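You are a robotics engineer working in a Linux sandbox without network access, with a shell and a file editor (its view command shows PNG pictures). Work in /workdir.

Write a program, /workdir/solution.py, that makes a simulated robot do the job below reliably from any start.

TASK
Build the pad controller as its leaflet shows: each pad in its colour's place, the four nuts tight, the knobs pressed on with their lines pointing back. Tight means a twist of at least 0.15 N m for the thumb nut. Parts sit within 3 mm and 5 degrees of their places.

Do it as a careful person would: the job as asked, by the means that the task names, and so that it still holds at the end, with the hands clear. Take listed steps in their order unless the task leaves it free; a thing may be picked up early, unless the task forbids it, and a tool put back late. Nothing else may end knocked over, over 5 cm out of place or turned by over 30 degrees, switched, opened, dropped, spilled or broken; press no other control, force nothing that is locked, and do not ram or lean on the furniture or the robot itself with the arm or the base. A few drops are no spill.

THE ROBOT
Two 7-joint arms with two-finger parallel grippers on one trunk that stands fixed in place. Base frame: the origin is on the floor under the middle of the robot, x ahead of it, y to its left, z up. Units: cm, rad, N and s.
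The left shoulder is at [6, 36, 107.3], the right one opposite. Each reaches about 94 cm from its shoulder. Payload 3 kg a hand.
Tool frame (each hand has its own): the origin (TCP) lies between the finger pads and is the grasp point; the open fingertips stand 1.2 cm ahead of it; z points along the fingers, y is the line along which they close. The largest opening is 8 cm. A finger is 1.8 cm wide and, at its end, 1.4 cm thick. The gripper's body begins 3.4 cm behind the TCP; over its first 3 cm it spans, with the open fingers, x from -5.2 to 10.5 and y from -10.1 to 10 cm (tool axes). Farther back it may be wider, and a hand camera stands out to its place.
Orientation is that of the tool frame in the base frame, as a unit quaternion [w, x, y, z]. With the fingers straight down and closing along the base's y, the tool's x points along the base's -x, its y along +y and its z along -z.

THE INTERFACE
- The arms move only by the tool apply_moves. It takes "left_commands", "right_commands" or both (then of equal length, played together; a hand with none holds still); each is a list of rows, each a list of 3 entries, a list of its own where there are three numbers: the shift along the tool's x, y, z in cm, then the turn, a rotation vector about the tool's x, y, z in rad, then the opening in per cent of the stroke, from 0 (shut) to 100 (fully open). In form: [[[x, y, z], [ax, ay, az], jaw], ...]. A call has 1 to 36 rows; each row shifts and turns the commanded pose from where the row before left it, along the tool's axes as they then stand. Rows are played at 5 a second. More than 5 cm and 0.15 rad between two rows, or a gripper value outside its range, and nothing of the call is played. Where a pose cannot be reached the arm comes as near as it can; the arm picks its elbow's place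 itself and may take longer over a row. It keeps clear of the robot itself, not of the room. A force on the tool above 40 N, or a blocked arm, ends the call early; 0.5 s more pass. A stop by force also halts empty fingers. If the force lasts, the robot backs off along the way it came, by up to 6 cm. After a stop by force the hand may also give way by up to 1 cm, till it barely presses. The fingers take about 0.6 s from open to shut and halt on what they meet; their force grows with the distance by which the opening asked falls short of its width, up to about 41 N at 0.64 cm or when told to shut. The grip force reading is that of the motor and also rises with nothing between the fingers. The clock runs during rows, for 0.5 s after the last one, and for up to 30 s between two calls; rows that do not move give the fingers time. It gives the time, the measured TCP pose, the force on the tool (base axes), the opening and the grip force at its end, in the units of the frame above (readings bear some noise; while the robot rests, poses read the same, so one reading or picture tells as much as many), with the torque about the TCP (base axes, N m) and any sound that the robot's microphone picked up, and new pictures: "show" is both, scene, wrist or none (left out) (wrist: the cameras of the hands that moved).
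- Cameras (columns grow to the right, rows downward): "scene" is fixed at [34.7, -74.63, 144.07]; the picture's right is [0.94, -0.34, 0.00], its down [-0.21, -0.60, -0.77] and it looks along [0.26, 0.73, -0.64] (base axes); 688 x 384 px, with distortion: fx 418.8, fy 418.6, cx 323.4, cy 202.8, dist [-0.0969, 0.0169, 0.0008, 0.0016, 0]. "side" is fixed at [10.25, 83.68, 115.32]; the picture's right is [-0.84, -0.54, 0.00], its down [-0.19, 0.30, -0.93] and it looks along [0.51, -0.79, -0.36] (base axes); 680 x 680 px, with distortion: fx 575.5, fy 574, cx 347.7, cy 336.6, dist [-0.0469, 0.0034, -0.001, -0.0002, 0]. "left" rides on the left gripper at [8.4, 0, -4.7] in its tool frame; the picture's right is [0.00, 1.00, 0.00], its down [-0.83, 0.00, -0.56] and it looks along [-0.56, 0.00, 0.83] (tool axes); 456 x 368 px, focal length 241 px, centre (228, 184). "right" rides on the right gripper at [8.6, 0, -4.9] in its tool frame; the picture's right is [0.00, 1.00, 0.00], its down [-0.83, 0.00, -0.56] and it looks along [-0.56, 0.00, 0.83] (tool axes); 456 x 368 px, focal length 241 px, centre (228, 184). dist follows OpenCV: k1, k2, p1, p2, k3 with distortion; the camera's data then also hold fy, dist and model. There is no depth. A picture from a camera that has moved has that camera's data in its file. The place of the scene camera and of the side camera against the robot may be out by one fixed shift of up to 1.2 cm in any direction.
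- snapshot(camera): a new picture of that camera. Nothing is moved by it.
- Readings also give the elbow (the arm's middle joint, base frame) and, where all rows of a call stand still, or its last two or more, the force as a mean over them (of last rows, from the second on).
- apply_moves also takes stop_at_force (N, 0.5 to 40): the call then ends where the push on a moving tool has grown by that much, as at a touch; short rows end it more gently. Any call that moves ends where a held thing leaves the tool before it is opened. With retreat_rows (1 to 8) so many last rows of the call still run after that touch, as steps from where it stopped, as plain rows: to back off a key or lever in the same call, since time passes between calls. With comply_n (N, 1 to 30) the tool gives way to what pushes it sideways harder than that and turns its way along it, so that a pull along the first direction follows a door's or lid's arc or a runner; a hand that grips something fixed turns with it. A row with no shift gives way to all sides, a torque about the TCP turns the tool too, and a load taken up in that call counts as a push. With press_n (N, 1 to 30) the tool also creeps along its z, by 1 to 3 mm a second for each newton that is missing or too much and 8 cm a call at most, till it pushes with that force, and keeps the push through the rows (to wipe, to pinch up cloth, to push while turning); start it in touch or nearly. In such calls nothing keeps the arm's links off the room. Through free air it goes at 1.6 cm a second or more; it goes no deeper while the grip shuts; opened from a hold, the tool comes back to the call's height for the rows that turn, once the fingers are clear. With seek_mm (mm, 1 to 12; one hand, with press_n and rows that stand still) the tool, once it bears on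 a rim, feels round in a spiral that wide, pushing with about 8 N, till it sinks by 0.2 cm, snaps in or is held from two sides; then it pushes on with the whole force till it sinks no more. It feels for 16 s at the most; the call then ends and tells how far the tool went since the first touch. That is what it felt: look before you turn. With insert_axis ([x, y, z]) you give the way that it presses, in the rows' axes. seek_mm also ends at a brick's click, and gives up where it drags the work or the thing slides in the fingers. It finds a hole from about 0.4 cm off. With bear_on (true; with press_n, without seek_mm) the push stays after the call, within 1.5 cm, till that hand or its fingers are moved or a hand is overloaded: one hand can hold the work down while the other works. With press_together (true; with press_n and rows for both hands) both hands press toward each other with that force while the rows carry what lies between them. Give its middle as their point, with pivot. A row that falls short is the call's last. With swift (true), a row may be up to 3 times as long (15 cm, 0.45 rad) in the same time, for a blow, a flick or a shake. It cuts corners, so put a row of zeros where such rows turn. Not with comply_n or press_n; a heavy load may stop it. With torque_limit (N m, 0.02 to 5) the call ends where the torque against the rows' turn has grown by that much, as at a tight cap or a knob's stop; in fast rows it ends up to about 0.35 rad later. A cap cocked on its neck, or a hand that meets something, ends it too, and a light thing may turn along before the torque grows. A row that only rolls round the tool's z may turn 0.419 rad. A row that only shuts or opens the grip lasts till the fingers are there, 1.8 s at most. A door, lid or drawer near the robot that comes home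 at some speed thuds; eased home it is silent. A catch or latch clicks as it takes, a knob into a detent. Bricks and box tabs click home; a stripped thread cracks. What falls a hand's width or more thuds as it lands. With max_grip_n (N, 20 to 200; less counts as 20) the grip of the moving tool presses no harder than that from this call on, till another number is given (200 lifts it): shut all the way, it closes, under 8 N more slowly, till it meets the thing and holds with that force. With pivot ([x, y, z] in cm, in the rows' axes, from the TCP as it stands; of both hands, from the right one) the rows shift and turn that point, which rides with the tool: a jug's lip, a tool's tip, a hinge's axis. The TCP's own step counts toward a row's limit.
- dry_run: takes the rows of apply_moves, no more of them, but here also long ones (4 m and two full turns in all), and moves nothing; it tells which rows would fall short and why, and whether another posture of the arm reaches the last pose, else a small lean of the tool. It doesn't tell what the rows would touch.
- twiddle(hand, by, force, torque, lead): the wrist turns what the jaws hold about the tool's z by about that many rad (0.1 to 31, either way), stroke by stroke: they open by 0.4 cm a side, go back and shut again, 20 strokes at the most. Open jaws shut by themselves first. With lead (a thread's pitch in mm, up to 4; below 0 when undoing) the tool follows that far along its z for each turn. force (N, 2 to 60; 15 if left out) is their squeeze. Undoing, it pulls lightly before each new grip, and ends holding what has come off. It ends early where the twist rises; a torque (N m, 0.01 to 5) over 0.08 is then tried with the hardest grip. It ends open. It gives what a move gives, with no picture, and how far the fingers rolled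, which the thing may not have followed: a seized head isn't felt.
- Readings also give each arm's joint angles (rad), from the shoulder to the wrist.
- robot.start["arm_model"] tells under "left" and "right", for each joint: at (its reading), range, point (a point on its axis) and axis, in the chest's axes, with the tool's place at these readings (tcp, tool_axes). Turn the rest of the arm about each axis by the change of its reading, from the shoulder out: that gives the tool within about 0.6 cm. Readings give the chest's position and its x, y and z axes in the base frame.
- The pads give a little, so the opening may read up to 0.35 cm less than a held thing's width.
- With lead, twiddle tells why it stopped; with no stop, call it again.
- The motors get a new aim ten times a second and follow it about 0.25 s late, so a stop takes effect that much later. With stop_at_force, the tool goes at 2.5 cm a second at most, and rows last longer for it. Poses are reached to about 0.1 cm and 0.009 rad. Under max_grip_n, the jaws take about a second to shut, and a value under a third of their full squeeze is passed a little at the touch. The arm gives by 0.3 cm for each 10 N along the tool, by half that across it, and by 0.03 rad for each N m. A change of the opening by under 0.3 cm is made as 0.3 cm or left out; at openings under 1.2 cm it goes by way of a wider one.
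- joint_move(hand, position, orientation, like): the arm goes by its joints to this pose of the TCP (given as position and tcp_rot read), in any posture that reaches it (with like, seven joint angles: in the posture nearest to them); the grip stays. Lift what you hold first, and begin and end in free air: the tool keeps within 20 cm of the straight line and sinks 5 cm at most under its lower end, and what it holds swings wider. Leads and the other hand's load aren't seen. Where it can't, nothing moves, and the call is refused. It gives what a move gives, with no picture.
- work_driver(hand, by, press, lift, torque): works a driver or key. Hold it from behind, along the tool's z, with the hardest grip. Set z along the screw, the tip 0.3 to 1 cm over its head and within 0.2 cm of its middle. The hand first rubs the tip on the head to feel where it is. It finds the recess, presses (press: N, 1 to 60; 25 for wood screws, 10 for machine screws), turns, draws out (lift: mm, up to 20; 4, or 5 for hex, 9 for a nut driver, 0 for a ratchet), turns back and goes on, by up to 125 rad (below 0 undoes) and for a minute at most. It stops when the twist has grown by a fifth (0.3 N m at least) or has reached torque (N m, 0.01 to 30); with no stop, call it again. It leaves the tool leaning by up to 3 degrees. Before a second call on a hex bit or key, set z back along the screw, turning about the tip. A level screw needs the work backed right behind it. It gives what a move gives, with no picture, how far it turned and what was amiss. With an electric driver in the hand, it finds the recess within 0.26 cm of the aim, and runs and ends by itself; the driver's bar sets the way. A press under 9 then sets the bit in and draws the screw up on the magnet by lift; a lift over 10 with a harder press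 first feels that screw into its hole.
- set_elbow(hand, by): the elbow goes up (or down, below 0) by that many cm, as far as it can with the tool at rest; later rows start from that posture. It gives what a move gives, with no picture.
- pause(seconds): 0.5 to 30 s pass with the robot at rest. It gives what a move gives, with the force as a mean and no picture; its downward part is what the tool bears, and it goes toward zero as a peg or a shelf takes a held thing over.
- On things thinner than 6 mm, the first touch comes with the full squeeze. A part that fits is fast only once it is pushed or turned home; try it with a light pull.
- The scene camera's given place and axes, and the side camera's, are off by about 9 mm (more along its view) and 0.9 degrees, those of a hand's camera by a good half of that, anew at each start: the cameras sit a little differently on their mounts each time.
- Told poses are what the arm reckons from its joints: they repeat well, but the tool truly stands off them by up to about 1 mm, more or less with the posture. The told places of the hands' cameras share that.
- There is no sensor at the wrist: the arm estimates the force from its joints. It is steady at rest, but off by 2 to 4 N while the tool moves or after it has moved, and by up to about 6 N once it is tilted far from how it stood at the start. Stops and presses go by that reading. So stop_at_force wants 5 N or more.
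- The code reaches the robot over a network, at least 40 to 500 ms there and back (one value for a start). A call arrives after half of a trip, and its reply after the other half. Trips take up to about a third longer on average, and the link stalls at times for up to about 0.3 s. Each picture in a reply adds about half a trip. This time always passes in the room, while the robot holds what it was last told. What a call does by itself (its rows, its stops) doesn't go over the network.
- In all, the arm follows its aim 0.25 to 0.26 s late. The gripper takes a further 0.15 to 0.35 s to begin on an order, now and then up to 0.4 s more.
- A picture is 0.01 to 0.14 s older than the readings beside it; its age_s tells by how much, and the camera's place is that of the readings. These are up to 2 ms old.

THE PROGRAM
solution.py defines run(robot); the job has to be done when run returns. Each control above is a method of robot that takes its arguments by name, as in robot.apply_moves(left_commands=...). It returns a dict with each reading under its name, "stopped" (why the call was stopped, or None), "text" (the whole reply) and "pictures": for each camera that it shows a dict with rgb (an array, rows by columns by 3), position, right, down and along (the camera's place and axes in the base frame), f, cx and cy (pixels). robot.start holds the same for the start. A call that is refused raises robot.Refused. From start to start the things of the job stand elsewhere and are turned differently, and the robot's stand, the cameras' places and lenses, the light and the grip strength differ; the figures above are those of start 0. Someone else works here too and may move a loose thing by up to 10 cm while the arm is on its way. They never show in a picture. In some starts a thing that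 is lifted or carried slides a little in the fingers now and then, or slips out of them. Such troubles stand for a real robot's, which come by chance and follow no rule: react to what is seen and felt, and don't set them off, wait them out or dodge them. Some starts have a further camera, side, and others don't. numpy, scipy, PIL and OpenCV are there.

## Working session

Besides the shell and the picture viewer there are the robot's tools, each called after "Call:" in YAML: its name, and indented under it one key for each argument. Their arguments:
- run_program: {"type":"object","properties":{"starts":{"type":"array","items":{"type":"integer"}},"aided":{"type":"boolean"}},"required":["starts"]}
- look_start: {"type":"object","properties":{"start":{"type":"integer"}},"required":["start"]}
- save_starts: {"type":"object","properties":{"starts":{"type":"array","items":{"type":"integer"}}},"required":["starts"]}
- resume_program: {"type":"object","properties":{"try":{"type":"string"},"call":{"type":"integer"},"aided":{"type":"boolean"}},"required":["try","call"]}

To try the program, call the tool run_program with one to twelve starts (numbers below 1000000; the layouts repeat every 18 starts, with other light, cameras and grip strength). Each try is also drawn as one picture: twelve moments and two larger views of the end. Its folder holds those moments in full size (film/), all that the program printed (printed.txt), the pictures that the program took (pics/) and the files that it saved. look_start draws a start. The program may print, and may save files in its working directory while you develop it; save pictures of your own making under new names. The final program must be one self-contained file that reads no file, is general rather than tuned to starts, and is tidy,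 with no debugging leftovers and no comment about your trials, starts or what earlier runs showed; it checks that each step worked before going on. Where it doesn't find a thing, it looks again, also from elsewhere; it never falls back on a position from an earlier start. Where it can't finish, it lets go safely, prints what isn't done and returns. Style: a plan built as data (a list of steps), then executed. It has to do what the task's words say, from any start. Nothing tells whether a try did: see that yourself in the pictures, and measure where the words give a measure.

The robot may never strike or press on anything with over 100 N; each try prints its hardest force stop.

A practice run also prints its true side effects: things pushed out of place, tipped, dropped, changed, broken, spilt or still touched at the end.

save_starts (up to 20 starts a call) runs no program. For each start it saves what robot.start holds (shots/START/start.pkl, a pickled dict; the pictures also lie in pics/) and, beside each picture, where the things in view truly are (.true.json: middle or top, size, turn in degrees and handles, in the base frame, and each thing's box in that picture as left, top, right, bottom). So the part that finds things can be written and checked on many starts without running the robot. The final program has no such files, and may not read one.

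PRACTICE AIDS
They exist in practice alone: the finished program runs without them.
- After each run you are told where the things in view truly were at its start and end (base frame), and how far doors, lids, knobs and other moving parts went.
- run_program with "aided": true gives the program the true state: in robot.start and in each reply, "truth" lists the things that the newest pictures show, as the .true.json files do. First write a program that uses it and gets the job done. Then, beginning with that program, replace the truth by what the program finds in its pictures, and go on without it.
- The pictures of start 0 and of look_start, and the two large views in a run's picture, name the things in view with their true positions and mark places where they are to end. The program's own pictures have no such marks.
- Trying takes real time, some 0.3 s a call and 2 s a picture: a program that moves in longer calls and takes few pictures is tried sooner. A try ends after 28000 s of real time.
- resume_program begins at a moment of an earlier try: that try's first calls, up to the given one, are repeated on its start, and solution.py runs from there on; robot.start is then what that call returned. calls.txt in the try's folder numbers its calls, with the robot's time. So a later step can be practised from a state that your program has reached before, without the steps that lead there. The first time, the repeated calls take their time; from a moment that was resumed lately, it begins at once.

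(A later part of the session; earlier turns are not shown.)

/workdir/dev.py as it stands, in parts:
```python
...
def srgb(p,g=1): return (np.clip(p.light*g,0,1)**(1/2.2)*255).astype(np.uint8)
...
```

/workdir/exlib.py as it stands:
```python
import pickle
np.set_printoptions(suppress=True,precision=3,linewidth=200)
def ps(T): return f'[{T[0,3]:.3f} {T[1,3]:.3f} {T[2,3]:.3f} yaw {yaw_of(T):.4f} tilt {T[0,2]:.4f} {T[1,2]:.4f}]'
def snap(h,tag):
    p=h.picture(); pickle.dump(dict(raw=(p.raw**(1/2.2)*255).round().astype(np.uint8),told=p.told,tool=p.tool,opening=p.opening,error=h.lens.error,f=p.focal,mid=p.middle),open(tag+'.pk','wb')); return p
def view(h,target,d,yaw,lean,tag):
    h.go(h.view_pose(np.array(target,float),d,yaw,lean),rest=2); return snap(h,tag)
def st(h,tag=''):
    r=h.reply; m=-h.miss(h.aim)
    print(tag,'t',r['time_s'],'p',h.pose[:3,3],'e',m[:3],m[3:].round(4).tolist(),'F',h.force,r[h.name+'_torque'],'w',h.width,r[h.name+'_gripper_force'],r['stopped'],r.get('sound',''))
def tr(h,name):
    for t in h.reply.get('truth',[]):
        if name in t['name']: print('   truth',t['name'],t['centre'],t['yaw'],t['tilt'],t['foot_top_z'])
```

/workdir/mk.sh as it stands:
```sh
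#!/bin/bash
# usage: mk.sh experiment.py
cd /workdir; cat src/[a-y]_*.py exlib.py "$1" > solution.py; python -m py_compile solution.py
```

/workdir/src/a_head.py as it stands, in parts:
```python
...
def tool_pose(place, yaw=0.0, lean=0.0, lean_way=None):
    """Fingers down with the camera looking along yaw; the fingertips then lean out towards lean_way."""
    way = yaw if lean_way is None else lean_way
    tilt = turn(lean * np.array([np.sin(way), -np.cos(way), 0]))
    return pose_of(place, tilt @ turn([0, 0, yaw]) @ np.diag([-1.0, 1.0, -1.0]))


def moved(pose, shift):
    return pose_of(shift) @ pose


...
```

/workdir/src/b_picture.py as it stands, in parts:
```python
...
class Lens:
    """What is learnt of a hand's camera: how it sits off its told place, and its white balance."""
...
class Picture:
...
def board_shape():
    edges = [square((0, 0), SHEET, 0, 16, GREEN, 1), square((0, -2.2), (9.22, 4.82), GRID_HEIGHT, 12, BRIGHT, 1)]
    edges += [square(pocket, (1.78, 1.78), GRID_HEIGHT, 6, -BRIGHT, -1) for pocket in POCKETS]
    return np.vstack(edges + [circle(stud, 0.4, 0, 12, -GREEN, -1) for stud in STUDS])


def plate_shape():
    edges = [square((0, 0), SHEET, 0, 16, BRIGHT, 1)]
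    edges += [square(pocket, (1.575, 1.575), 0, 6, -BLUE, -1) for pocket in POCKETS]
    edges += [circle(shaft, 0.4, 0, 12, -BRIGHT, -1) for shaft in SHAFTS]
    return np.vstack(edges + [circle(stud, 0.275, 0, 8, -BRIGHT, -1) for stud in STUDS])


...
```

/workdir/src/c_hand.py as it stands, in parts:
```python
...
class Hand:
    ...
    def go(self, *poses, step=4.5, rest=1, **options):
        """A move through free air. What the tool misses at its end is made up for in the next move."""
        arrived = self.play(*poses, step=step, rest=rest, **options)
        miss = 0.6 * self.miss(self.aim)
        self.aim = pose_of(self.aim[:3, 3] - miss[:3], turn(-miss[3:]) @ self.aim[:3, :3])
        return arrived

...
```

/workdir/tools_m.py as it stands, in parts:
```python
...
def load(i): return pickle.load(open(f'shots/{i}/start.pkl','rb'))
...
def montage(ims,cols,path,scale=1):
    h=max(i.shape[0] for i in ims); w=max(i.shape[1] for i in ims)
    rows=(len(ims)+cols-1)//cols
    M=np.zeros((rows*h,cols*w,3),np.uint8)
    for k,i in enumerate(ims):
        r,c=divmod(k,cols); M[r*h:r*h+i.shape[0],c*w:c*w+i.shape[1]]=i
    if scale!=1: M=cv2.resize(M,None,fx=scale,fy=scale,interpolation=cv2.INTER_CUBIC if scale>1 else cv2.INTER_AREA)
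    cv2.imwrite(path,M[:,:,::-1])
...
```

Call:
run_program:
  starts: [0,1,3,4,5,6]
  aided: true

```text
start 0: the program ran to its end; ended at 832 s after 440 calls; force stops 0; side effects: none; picture: runs/018_start0/film.png
truly, at the start (base frame, cm): pad circuit board middle [68.9, 32.8, 77.3], turned 7.0 degrees; face plate middle [67.0, -17.6, 76.1], turned 176.0 degrees; yellow drum pad middle [61.4, 3.8, 74.7], turned -79.0 degrees; purple drum pad middle [57.6, 12.1, 74.7], turned 33.0 degrees; purple drum pad middle [48.4, -8.2, 74.7], turned -61.0 degrees; blue drum pad middle [50.4, 7.8, 74.7], turned 64.0 degrees; red drum pad middle [51.0, 20.0, 74.7], turned -24.0 degrees; yellow drum pad middle [55.3, 1.3, 74.7], turned 98.0 degrees; red drum pad middle [58.7, -4.8, 74.7], turned -67.0 degrees; blue drum pad middle [57.4, 19.2, 74.7], turned 117.0 degrees; thumb nut middle [59.3, -33.3, 74.7], turned -135.0 degrees; thumb nut middle [65.3, -38.4, 74.7], turned 54.0 degrees; thumb nut middle [53.2, -37.6, 74.7], turned 56.0 degrees; thumb nut middle [71.3, -30.8, 74.7], turned 43.0 degrees; black knob middle [55.3, 44.5, 74.9], turned -83.0 degrees; black knob middle [68.8, 46.0, 74.9], turned -67.0 degrees
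truly, at the end (base frame, cm): pad circuit board middle [68.9, 32.8, 77.3], turned 7.0 degrees; face plate middle [67.0, -17.6, 76.1], turned 176.0 degrees; yellow drum pad middle [61.4, 3.8, 74.7], turned -79.0 degrees; purple drum pad middle [57.6, 12.1, 74.7], turned 33.0 degrees; purple drum pad middle [48.4, -8.2, 74.7], turned -61.0 degrees; blue drum pad middle [50.7, 8.0, 74.7], turned 65.0 degrees; red drum pad middle [51.2, 20.8, 74.7], turned -24.0 degrees; yellow drum pad middle [55.3, 1.3, 74.7], turned 98.0 degrees; red drum pad middle [58.7, -4.8, 74.7], turned -67.0 degrees; blue drum pad middle [57.4, 19.2, 74.7], turned 117.0 degrees; thumb nut middle [59.3, -33.3, 74.7], turned -135.0 degrees; thumb nut middle [65.3, -38.4, 74.7], turned 54.0 degrees; thumb nut middle [53.4, -37.8, 74.7], turned 60.0 degrees; thumb nut middle [71.3, -30.8, 74.7], turned 43.0 degrees; black knob middle [55.7, 45.2, 74.9], turned -84.0 degrees; black knob middle [68.8, 46.0, 74.9], turned -67.0 degrees
drum pad 20 7 slid [ 0.06 -0.01 -0.38] 1 0.0 2.84 2.83
drum pad 200 0 slid [-0.02  0.09 -0.51] 1 0.0 2.77 2.74
drum pad 200 2 slid [ 0.03  0.02 -0.28] 1 0.0 2.77 2.75
thumb nut 200 1 slid [ 0.09 -0.07  0.17] 0 0.0 1.87 1.87

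start 1: the program ran to its end; ended at 712 s after 431 calls; force stops 0; side effects: none; picture: runs/018_start1/film.png
truly, at the start (base frame, cm): pad circuit board middle [67.0, 18.3, 77.3], turned 4.0 degrees; face plate middle [64.0, -30.0, 76.1], turned -179.0 degrees; yellow drum pad middle [57.1, -10.6, 74.7], turned -99.0 degrees; purple drum pad middle [45.9, 17.8, 74.7], turned 109.0 degrees; purple drum pad middle [46.5, -14.5, 74.7], turned -59.0 degrees; blue drum pad middle [55.0, 5.0, 74.7], turned 43.0 degrees; red drum pad middle [43.6, -27.4, 74.7], turned 107.0 degrees; yellow drum pad middle [57.3, -4.6, 74.7], turned -98.0 degrees; red drum pad middle [53.2, -16.9, 74.7], turned -80.0 degrees; blue drum pad middle [45.4, -0.6, 74.7], turned -125.0 degrees; thumb nut middle [48.9, -41.5, 74.7], turned 145.0 degrees; thumb nut middle [48.2, -36.7, 74.7], turned -108.0 degrees; thumb nut middle [55.6, -41.3, 74.7], turned -66.0 degrees; thumb nut middle [81.2, -31.8, 74.7], turned -96.0 degrees; black knob middle [48.6, 27.8, 74.9], turned -33.0 degrees; black knob middle [53.4, 33.0, 74.9], turned -138.0 degrees
truly, at the end (base frame, cm): pad circuit board middle [67.0, 18.3, 77.3], turned 4.0 degrees; face plate middle [64.0, -29.9, 76.1], turned -180.0 degrees; yellow drum pad middle [57.1, -10.6, 74.7], turned -99.0 degrees; purple drum pad middle [46.1, 8.6, 74.7], turned 109.0 degrees; purple drum pad middle [46.5, -14.5, 74.7], turned -59.0 degrees; blue drum pad middle [55.0, 5.0, 74.7], turned 43.0 degrees; red drum pad middle [43.6, -27.4, 74.7], turned 107.0 degrees; yellow drum pad middle [57.3, -4.6, 74.7], turned -98.0 degrees; red drum pad middle [53.2, -16.9, 74.7], turned -80.0 degrees; blue drum pad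 middle [45.1, -0.8, 74.7], turned -125.0 degrees; thumb nut middle [49.1, -35.7, 74.9], turned 157.0 degrees; thumb nut middle [47.2, -29.3, 74.7], turned 151.0 degrees; thumb nut middle [55.5, -40.9, 74.7], turned -61.0 degrees; thumb nut middle [81.2, -31.8, 74.7], turned -96.0 degrees; black knob middle [48.9, 27.4, 74.9], turned -37.0 degrees; black knob middle [53.4, 33.0, 74.9], turned -138.0 degrees
drum pad 20 5 STOP stopped in row 9 (left hand): the held thing left the tool;  0.31 [  0.07 -12.4    5.02] 2.6000000000000085
[]
     (array([ 0. , -8.9, -0.9]), 0, [74.0, 75.5])
drum pad 200 5 slid [ 0.04 -0.09 -0.23] 0 0.0 2.8 2.8
drum pad 200 6 slid [-0.05  0.01 -0.39] 1 0.0 2.8 2.78
thumb nut 200 0 STOP stopped in row 7 (right hand): the held thing left the tool; 0.0 [-0.04  7.95  5.  ] 1.8999999999999773
[]
     (array([-1. ,  7.4, -0.7]), 180, [74.0, 75.5])
thumb nut 200 3 STOP stopped in row 7 (right hand): the held thing left the tool; 0.0 [-0.03 10.72  4.99] 1.8999999999999773
[]
     (array([-1.8, 12.2, -0.7]), 180, [74.0, 75.5])

start 3: the program ran to its end; ended at 715 s after 434 calls; force stops 2, the hardest at 74 N; side effects: none; picture: runs/018_start3/film.png
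truly, at the start (base frame, cm): pad circuit board middle [61.2, 21.0, 77.3], turned -2.0 degrees; face plate middle [64.1, -26.6, 76.1], turned -180.0 degrees; yellow drum pad middle [50.9, -7.9, 74.7], turned -106.0 degrees; purple drum pad middle [50.6, 9.3, 74.7], turned -130.0 degrees; purple drum pad middle [39.8, -16.3, 74.7], turned -81.0 degrees; blue drum pad middle [46.2, 3.0, 74.7], turned 166.0 degrees; red drum pad middle [39.8, 25.1, 74.7], turned 119.0 degrees; yellow drum pad middle [42.8, 31.6, 74.7], turned 12.0 degrees; red drum pad middle [46.5, -14.4, 74.7], turned 119.0 degrees; blue drum pad middle [43.8, 9.4, 74.7], turned 163.0 degrees; thumb nut middle [43.0, -24.8, 74.7], turned -95.0 degrees; thumb nut middle [76.7, -42.9, 74.7], turned 12.0 degrees; thumb nut middle [45.2, -20.2, 74.7], turned 147.0 degrees; thumb nut middle [56.2, -48.2, 74.7], turned 17.0 degrees; black knob middle [43.4, 37.9, 74.9], turned -45.0 degrees; black knob middle [56.5, 36.2, 74.9], turned -151.0 degrees
truly, at the end (base frame, cm): pad circuit board middle [61.2, 21.0, 77.3], turned -2.0 degrees; face plate middle [64.1, -26.6, 76.1], turned -180.0 degrees; yellow drum pad middle [50.9, -7.9, 74.7], turned -106.0 degrees; purple drum pad middle [50.6, 9.3, 74.7], turned -130.0 degrees; purple drum pad middle [39.8, -16.3, 74.7], turned -81.0 degrees; blue drum pad middle [46.2, 3.0, 74.7], turned 166.0 degrees; red drum pad middle [39.5, 24.7, 74.7], turned 119.0 degrees; yellow drum pad middle [42.7, 31.5, 74.7], turned 12.0 degrees; red drum pad middle [46.5, -14.4, 74.7], turned 119.0 degrees; blue drum pad middle [43.8, 9.4, 74.7], turned 163.0 degrees; thumb nut middle [43.1, -25.0, 74.7], turned -90.0 degrees; thumb nut middle [76.7, -42.9, 74.7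], turned 12.0 degrees; thumb nut middle [45.2, -20.2, 74.7], turned 147.0 degrees; thumb nut middle [56.2, -48.2, 74.7], turned 17.0 degrees; black knob middle [42.6, 22.3, 74.9], turned -48.0 degrees; black knob middle [56.5, 36.2, 74.9], turned -151.0 degrees
drum pad 20 4 slid [ 0.02 -0.03 -0.27] 1 0.0 2.84 2.81
drum pad 20 11 slid [ 0.01 -0.01  0.15] 0 0.0 2.84 2.84
black knob 200 4 slid [-0.1  0.  -0.3] 0 0.0 1.87 1.84
black knob 200 8 STOP stopped in row 5 (left hand): the held thing left the tool;  0.0 [ 0.   -3.45  5.02] 1.5
[]
     (array([-1. ,  0.9, -0.5]), 0, [74.0, 75.8])
black knob 200 9 STOP stopped in row 13 (left hand): the held thing left the tool; 0.0 [ -0.02 -19.16   5.13] 2.8999999999999773
[]
     (array([  0.3, -16.4,  -0.5]), 0, [74.0, 75.8])
thumb nut 200 9 slid [ 0.02  0.   -0.97] 0 0.0 1.87 1.84

start 4: the program ran to its end; ended at 756 s after 440 calls; force stops 9, the hardest at 52 N; side effects: none; picture: runs/018_start4/film.png
truly, at the start (base frame, cm): pad circuit board middle [72.5, 28.0, 77.3], turned 0.0 degrees; face plate middle [74.1, -27.2, 76.1], turned -176.0 degrees; yellow drum pad middle [66.0, 4.9, 74.7], turned 49.0 degrees; purple drum pad middle [54.9, 18.1, 74.7], turned -68.0 degrees; purple drum pad middle [56.7, -2.8, 74.7], turned -75.0 degrees; blue drum pad middle [55.2, 26.3, 74.7], turned -81.0 degrees; red drum pad middle [57.3, -33.7, 74.7], turned -77.0 degrees; yellow drum pad middle [56.9, -20.2, 74.7], turned -92.0 degrees; red drum pad middle [64.6, -3.3, 74.7], turned -65.0 degrees; blue drum pad middle [64.0, 13.6, 74.7], turned 66.0 degrees; thumb nut middle [64.6, -13.2, 74.7], turned -15.0 degrees; thumb nut middle [54.9, -24.8, 74.7], turned -82.0 degrees; thumb nut middle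 [66.8, -45.5, 74.7], turned 34.0 degrees; thumb nut middle [76.5, -41.6, 74.7], turned -62.0 degrees; black knob middle [56.4, 33.0, 74.9], turned 116.0 degrees; black knob middle [82.0, 43.7, 74.9], turned 26.0 degrees
truly, at the end (base frame, cm): pad circuit board middle [72.5, 28.0, 77.3], turned 0.0 degrees; face plate middle [74.1, -27.2, 76.1], turned -176.0 degrees; yellow drum pad middle [66.0, 4.9, 74.7], turned 49.0 degrees; purple drum pad middle [55.1, 17.9, 74.7], turned -69.0 degrees; purple drum pad middle [56.7, -2.8, 74.7], turned -75.0 degrees; blue drum pad middle [55.6, 25.9, 74.7], turned -81.0 degrees; red drum pad middle [57.3, -33.7, 74.7], turned -77.0 degrees; yellow drum pad middle [57.1, -19.7, 74.7], turned -102.0 degrees; red drum pad middle [64.6, -3.3, 74.7], turned -65.0 degrees; blue drum pad middle [64.0, 13.6, 74.7], turned 66.0 degrees; thumb nut middle [64.6, -13.2, 74.7], turned -15.0 degrees; thumb nut middle [54.9, -24.3, 75.0], turned 0.0 degrees; thumb nut middle [66.8, -45.5, 74.7], turned 34.0 degrees; thumb nut middle [76.5, -41.6, 74.7], turned -62.0 degrees; black knob middle [56.3, 32.9, 74.9], turned 119.0 degrees; black knob middle [82.0, 43.7, 74.9], turned 26.0 degrees
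drum pad 20 4 slid [-0.04 -0.03  0.15] 0 0.0 2.85 2.85
drum pad 20 6 slid [ 0.07 -0.01  0.16] 0 0.0 2.85 2.85
drum pad 20 7 slid [-0.01  0.01  0.14] 0 0.0 2.85 2.85
drum pad 200 1 slid [0.03 0.01 0.13] 0 0.0 2.81 2.81
black knob 200 1 slid [-0.01 -0.06 -0.13] 0 0.0 1.98 1.98
thumb nut 200 0 slid [ 0.03  0.34 -5.  ] 0 -9.0 0.91 0.0
thumb nut 200 1 slid [ 0.05  0.13 -4.98] 0 0.0 0.0 0.0
thumb nut 200 2 slid [ 0.02  0.01 -4.97] 0 0.0 0.0 0.0
thumb nut 200 3 slid [ 0.01 -0.03 -4.99] 0 0.0 0.0 0.0
thumb nut 200 4 slid [ 0.01 -0.14 -1.27] 93 141.0 1.33 1.03
thumb nut 200 5 slid [ 0.   -0.1  -1.38] 91 -72.0 1.06 1.06
thumb nut 200 6 slid [-0.01 -0.06 -1.39] 89 -83.0 1.06 1.06
thumb nut 200 7 slid [ 0.06 -0.15 -1.44] 89 -86.0 1.06 1.06
thumb nut 200 8 slid [ 0.12  0.07 -0.05] 91 77.0 1.48 1.48
thumb nut 200 9 slid [-0.05  0.02 -0.06] 89 -67.0 1.48 1.48
thumb nut 200 10 slid [ 0.01  0.08 -0.05] 90 66.0 1.48 1.48
thumb nut 200 11 slid [ 0.02  0.05 -0.05] 90 -51.0 1.48 1.48

start 5: the program ran to its end; ended at 795 s after 440 calls; force stops 0; side effects: none; picture: runs/018_start5/film.png
truly, at the start (base frame, cm): pad circuit board middle [73.8, 32.6, 77.3], turned -5.0 degrees; face plate middle [75.1, -19.1, 76.1], turned -178.0 degrees; yellow drum pad middle [58.5, 12.8, 74.7], turned -177.0 degrees; purple drum pad middle [62.3, 3.8, 74.7], turned 12.0 degrees; purple drum pad middle [57.4, -15.2, 74.7], turned 20.0 degrees; blue drum pad middle [65.7, 15.1, 74.7], turned -106.0 degrees; red drum pad middle [54.4, 1.7, 74.7], turned -179.0 degrees; yellow drum pad middle [55.1, 35.0, 74.7], turned -65.0 degrees; red drum pad middle [62.9, -3.3, 74.7], turned -110.0 degrees; blue drum pad middle [53.2, 16.2, 74.7], turned 87.0 degrees; thumb nut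 middle [63.8, -30.3, 74.7], turned -93.0 degrees; thumb nut middle [55.6, -28.8, 74.7], turned 70.0 degrees; thumb nut middle [73.2, -32.5, 74.7], turned -137.0 degrees; thumb nut middle [86.7, -31.0, 74.7], turned 46.0 degrees; black knob middle [57.8, 46.4, 74.9], turned -15.0 degrees; black knob middle [74.7, 46.7, 74.9], turned 94.0 degrees
truly, at the end (base frame, cm): pad circuit board middle [73.8, 32.6, 77.3], turned -5.0 degrees; face plate middle [75.1, -19.1, 76.1], turned -178.0 degrees; yellow drum pad middle [58.5, 12.8, 74.7], turned -177.0 degrees; purple drum pad middle [62.3, 3.8, 74.7], turned 12.0 degrees; purple drum pad middle [57.4, -15.2, 74.7], turned 20.0 degrees; blue drum pad middle [65.7, 15.1, 74.7], turned -106.0 degrees; red drum pad middle [54.4, 1.7, 74.7], turned -179.0 degrees; yellow drum pad middle [55.3, 34.9, 74.7], turned -65.0 degrees; red drum pad middle [62.9, -3.3, 74.7], turned -110.0 degrees; blue drum pad middle [53.2, 16.1, 74.7], turned 87.0 degrees; thumb nut middle [63.8, -30.3, 74.7], turned -93.0 degrees; thumb nut middle [55.6, -28.8, 74.7], turned 66.0 degrees; thumb nut middle [73.2, -32.5, 74.7], turned -137.0 degrees; thumb nut middle [86.7, -31.0, 74.7], turned 46.0 degrees; black knob middle [58.0, 46.3, 74.9], turned -11.0 degrees; black knob middle [74.7, 46.7, 74.9], turned 94.0 degrees
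drum pad 20 11 slid [-0.09  0.02  0.14] 0 0.0 2.85 2.85
drum pad 200 5 slid [ 0.   -0.03  0.13] 0 0.0 2.79 2.79
thumb nut 200 9 slid [0.   0.   0.15] 0 -1.0 1.89 1.89

start 6: the program ran to its end; ended at 803 s after 440 calls; force stops 0; side effects: none; picture: runs/018_start6/film.png
truly, at the start (base frame, cm): pad circuit board middle [76.1, 25.9, 77.3], turned -2.0 degrees; face plate middle [74.6, -21.0, 76.1], turned -176.0 degrees; yellow drum pad middle [64.2, -3.6, 74.7], turned -86.0 degrees; purple drum pad middle [58.8, 34.9, 74.7], turned -85.0 degrees; purple drum pad middle [62.3, -35.6, 74.7], turned -102.0 degrees; blue drum pad middle [59.0, 8.7, 74.7], turned -1.0 degrees; red drum pad middle [55.6, 22.3, 74.7], turned -180.0 degrees; yellow drum pad middle [53.3, 8.3, 74.7], turned -63.0 degrees; red drum pad middle [54.0, -19.0, 74.7], turned 72.0 degrees; blue drum pad middle [67.0, 6.2, 74.7], turned 10.0 degrees; thumb nut middle [55.9, -0.6, 74.7], turned -3.0 degrees; thumb nut middle [57.0, -12.4, 74.7], turned -78.0 degrees; thumb nut middle [70.6, -34.8, 74.7], turned 46.0 degrees; thumb nut middle [82.6, -34.7, 74.7], turned 71.0 degrees; black knob middle [55.0, 28.0, 74.9], turned 63.0 degrees; black knob middle [64.5, 38.5, 74.9], turned -132.0 degrees
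truly, at the end (base frame, cm): pad circuit board middle [76.1, 25.9, 77.3], turned -2.0 degrees; face plate middle [74.6, -21.0, 76.1], turned -176.0 degrees; yellow drum pad middle [64.2, -3.6, 74.7], turned -86.0 degrees; purple drum pad middle [59.0, 34.8, 74.7], turned -85.0 degrees; purple drum pad middle [62.3, -35.6, 74.7], turned -102.0 degrees; blue drum pad middle [59.0, 8.7, 74.7], turned -1.0 degrees; red drum pad middle [53.2, 14.9, 74.7], turned 170.0 degrees; yellow drum pad middle [53.3, 8.3, 74.7], turned -63.0 degrees; red drum pad middle [54.0, -19.0, 74.7], turned 72.0 degrees; blue drum pad middle [67.0, 6.2, 74.7], turned 10.0 degrees; thumb nut middle [55.9, -0.6, 74.7], turned -3.0 degrees; thumb nut middle [57.1, -12.5, 74.7], turned -79.0 degrees; thumb nut middle [70.6, -34.8, 74.7], turned 46.0 degrees; thumb nut middle [82.6, -34.7, 74.7], turned 71.0 degrees; black knob middle [55.1, 27.8, 74.9], turned 59.0 degrees; black knob middle [64.5, 38.5, 74.9], turned -132.0 degrees
drum pad 20 0 slid [-0.13  0.04 -0.01] 0 0.0 2.86 2.86
drum pad 20 12 slid [0.03 0.04 0.14] 0 0.0 2.86 2.86
drum pad 200 8 slid [-0.13  0.    0.01] 0 0.0 2.79 2.79
thumb nut 200 0 slid [-0.13 -0.06  0.  ] 1 0.0 1.93 1.93
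thumb nut 200 11 slid [0.01 0.01 0.15] 0 0.0 1.91 1.91
```

```bash
cd /workdir; ls runs/018_start1 runs/018_start3 runs/018_start4; ls runs/018_start1/pics | tail -30 | tr '\n' ' '; python - <<'E'
from dev import *
import re
def lq(path,lens=None):
    d=pickle.load(open(path,'rb'));T=d['told'];lens=lens or Lens(d['error'].copy(),np.ones(3))
    return Picture(dict(f=d['f'],cx=d['mid'][0],cy=d['mid'][1],position=T[:3,3],right=T[:3,0],down=T[:3,1],along=T[:3,2],rgb=d['raw']),lens,d['tool'][:3,3],d['opening'])
ims=[]
for f in sorted(glob.glob('runs/018_start1/dthu*.pk')):
    ims.append(cv2.resize(srgb(lq(f),1.5)[::-1,::-1],None,fx=2,fy=2,interpolation=cv2.INTER_CUBIC))
fs=sorted(glob.glob('runs/018_start1/pics/*right.png'))
for f in fs[-24:][8:10]+sorted(glob.glob('runs/018_start4/pics/*right.png'))[-2:]: ims.append(cv2.resize(cv2.imread(f)[::-1,::-1,::-1],None,fx=2,fy=2,interpolation=cv2.INTER_CUBIC))
montage(ims,2,'tmp/m1.png')
E
```

```text
runs/018_start1:
calls.txt
ddru20_5.pk
dthu200_0.pk
dthu200_3.pk
film
film.png
pics
printed.txt
solution.py

runs/018_start3:
calls.txt
dbla200_8.pk
dbla200_9.pk
film
film.png
pics
printed.txt
solution.py

runs/018_start4:
calls.txt
film
film.png
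pics
printed.txt
solution.py
413_right.json 413_right.png 419_right.json 419_right.png 423_right.json 423_right.png 428_right.json 428_right.png 432_right.json 432_right.png 438_right.json 438_right.png 442_right.json 442_right.png 447_right.json 447_right.png 451_right.json 451_right.png 456_right.json 456_right.png 460_right.json 460_right.png 466_right.json 466_right.png 470_right.json 470_right.png 475_right.json 475_right.png 479_right.json 479_right.png 
```

View /workdir/tmp/m1.png

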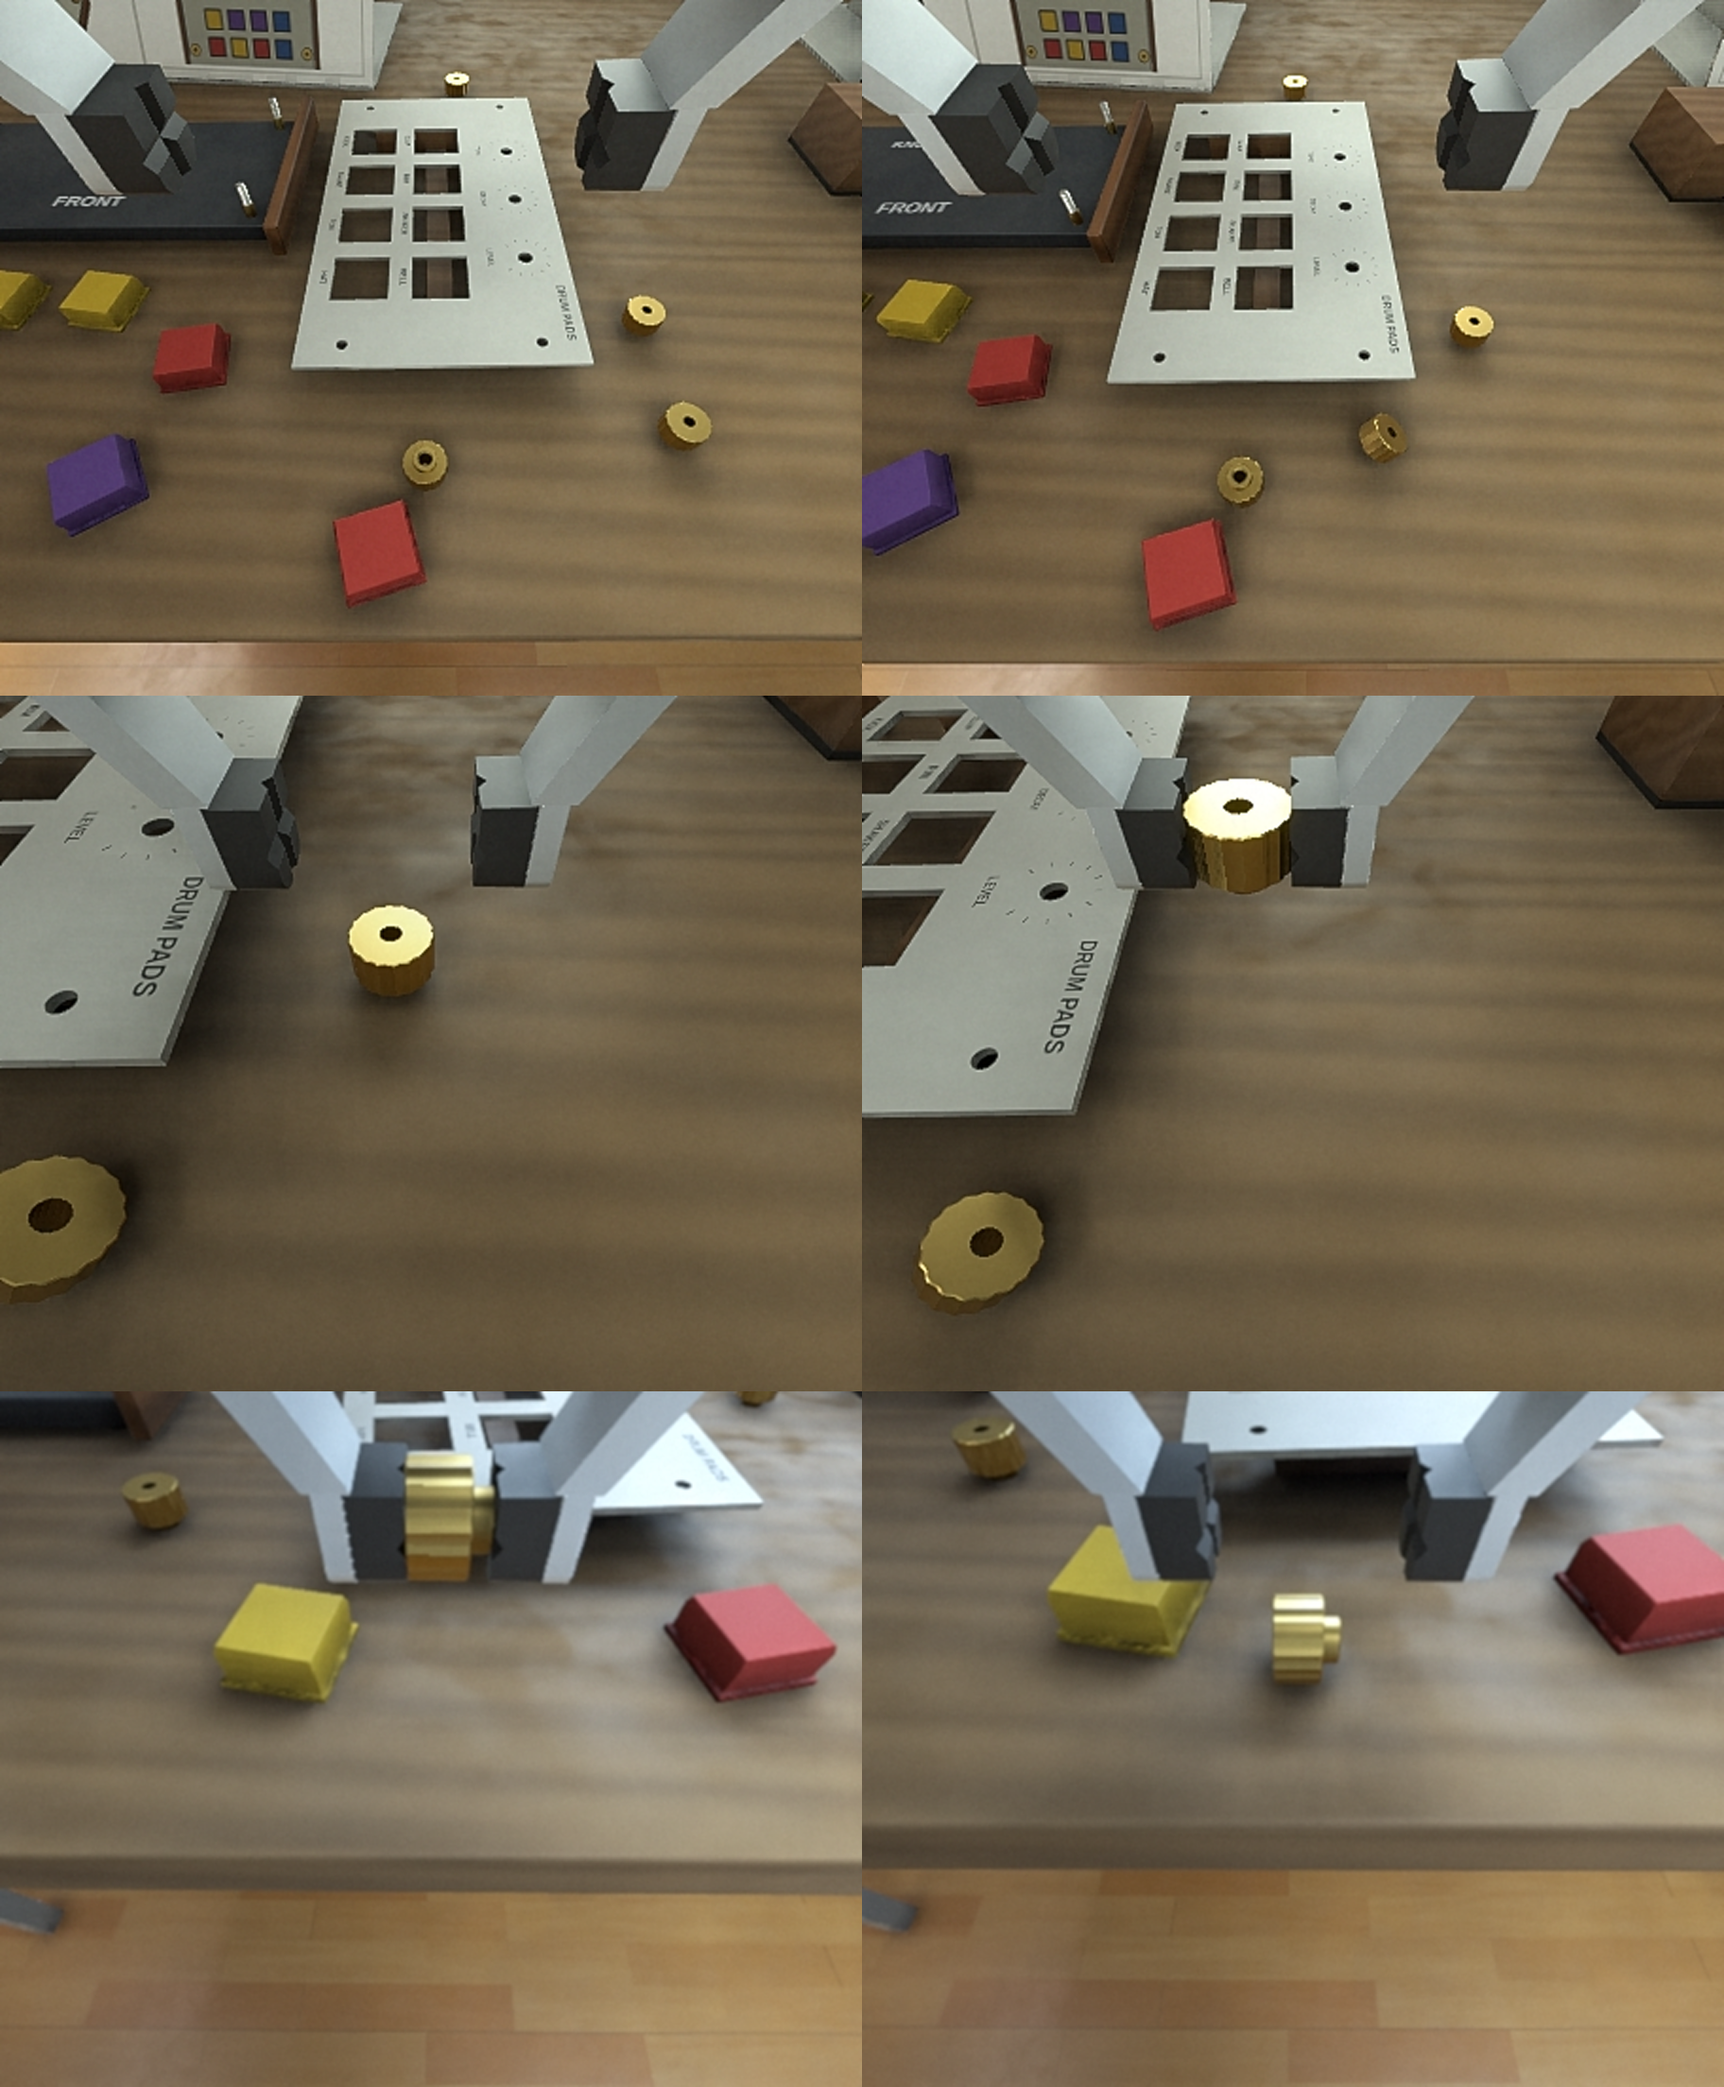

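```bash
cd /workdir; python - <<'E'
from dev import *
from tools_m import load,truth
for i in range(18):
    s=load(i);print(i,s['left_position'],s['left_tcp_rot'],s['right_position'],s['right_tcp_rot'],s['chest position'])
print([k for k in s])
E
cat > ex12.py <<'E'
def run(robot):
    L=Hand(robot,'left');R=Hand(robot,'right');T={}
    def note(r):
        for t in r.get('truth',[]): T[t['name'],tuple(t.get('centre',t.get('top',[])))]=t
    note(robot.start)
    for h in (L,R): h.go(tool_pose([45,40*h.side,105],0))
    for h,name,shape in ((L,'board',board_shape()),(R,'plate',plate_shape())):
        s=h.side
        for i,(x,y,l) in enumerate([(55,42,-.45),(55,12,-.45),(68,12,0),(70,42,0)]):
            h.go(tool_pose([x,y*s,104],0,l),rest=2);snap(h,f'{h.name[0]}s{i}');note(h.reply)
        t=[t for t in T.values() if name in t['name']][0];c=np.array([*t['centre'][:2],76.2])
        view(h,c,27,1.2*s*-1,-.45,f'{h.name[0]}c0');note(h.reply)
        for i,(z,y) in enumerate([(6,-3.0),(6,-1.5),(6,0)]):
            h.go(tool_pose(c+[0,0,z],y*s),rest=2);snap(h,f'{h.name[0]}c{i+1}');note(h.reply)
        h.go(moved(h.aim,[0,0,12]),tool_pose([45,40*h.side,105],0))
    pickle.dump(list(T.values()),open('truth.pk','wb'))
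E
./mk.sh ex12.py
```

```text
0 [48.58, 35.79, 104.76] [0.0, 0.0, 1.0, 0.0] [40.69, -5.31, 105.36] [0.0, -0.001, 1.0, 0.0] [-0.01, -0.01, 107.29]
1 [54.99, 16.88, 103.22] [0.0, -0.001, 1.0, 0.0] [58.15, -29.48, 105.67] [0.0, 0.0, 1.0, 0.0] [-0.0, -0.01, 107.29]
2 [51.03, 16.03, 100.18] [0.0, 0.0, 1.0, 0.0] [50.87, -26.73, 104.58] [0.0, 0.001, 1.0, 0.0] [-0.0, -0.0, 107.33]
3 [48.15, 30.89, 98.71] [0.0, -0.002, 1.0, 0.0] [58.66, -11.9, 106.29] [0.0, -0.001, 1.0, 0.0] [-0.0, -0.0, 107.29]
4 [52.05, 25.49, 104.84] [0.001, 0.0, 1.0, 0.0] [52.94, -23.64, 106.76] [0.001, -0.002, 1.0, 0.001] [-0.01, 0.01, 107.29]
5 [46.28, 32.45, 106.68] [0.0, 0.0, 1.0, 0.0] [54.3, -12.7, 103.62] [0.0, 0.0, 1.0, 0.0] [0.0, 0.02, 107.32]
6 [49.9, 36.32, 104.5] [0.0, 0.0, 1.0, 0.0] [53.14, -12.92, 104.98] [0.0, 0.0, 1.0, 0.0] [0.01, -0.01, 107.31]
7 [51.44, 27.32, 107.01] [0.0, -0.002, 1.0, 0.0] [53.4, -13.0, 107.62] [0.001, -0.002, 1.0, 0.0] [0.01, 0.0, 107.31]
8 [51.8, 20.0, 102.03] [-0.001, 0.0, 1.0, 0.0] [55.73, -26.87, 99.19] [0.0, -0.001, 1.0, 0.0] [0.0, 0.01, 107.3]
9 [49.77, 20.63, 103.42] [0.0, 0.0, 1.0, 0.0] [57.21, -23.93, 99.71] [0.0, -0.001, 1.0, -0.001] [0.01, -0.01, 107.31]
10 [58.05, 33.57, 107.0] [-0.001, 0.0, 1.0, 0.0] [50.85, -7.06, 98.94] [0.0, 0.0, 1.0, 0.0] [-0.0, -0.0, 107.31]
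11 [62.71, 24.53, 107.87] [0.0, 0.0, 1.0, 0.0] [60.45, -22.06, 103.08] [0.0, 0.0, 1.0, 0.0] [-0.01, 0.01, 107.29]
12 [49.11, 35.31, 101.02] [0.0, 0.0, 1.0, 0.0] [48.01, -7.36, 99.05] [0.001, 0.0, 1.0, 0.0] [0.0, -0.01, 107.3]
13 [51.44, 19.95, 103.46] [0.0, 0.001, 1.0, 0.0] [48.48, -24.03, 108.79] [0.0, 0.0, 1.0, 0.0] [-0.01, 0.01, 107.31]
14 [53.17, 34.16, 105.63] [0.0, -0.001, 1.0, 0.0] [50.44, -21.14, 98.21] [0.0, 0.0, 1.0, 0.0] [-0.01, 0.02, 107.3]
15 [52.05, 14.39, 102.23] [0.0, 0.0, 1.0, 0.0] [33.77, -67.55, 98.15] [0.0, 0.0, 1.0, 0.0] [0.0, 0.0, 107.3]
16 [51.92, 26.33, 106.58] [0.0, 0.0, 1.0, 0.0] [51.52, -8.81, 102.68] [0.001, 0.001, 1.0, 0.0] [-0.01, 0.03, 107.32]
17 [49.74, 25.26, 98.84] [0.0, -0.001, 1.0, 0.0] [51.45, -23.43, 104.46] [0.0, 0.0, 1.0, 0.0] [-0.01, 0.01, 107.3]
['stopped', 'text', 'time_s', 'left_position', 'left_tcp_rot', 'left_wrist_force', 'left_torque', 'left_width', 'left_gripper_force', 'left_joint angles', 'left_elbow', 'right_position', 'right_tcp_rot', 'right_wrist_force', 'right_torque', 'right_width', 'right_gripper_force', 'right_joint angles', 'right_elbow', 'chest position', 'chest axes', 'pictures', 'arm_model']
```

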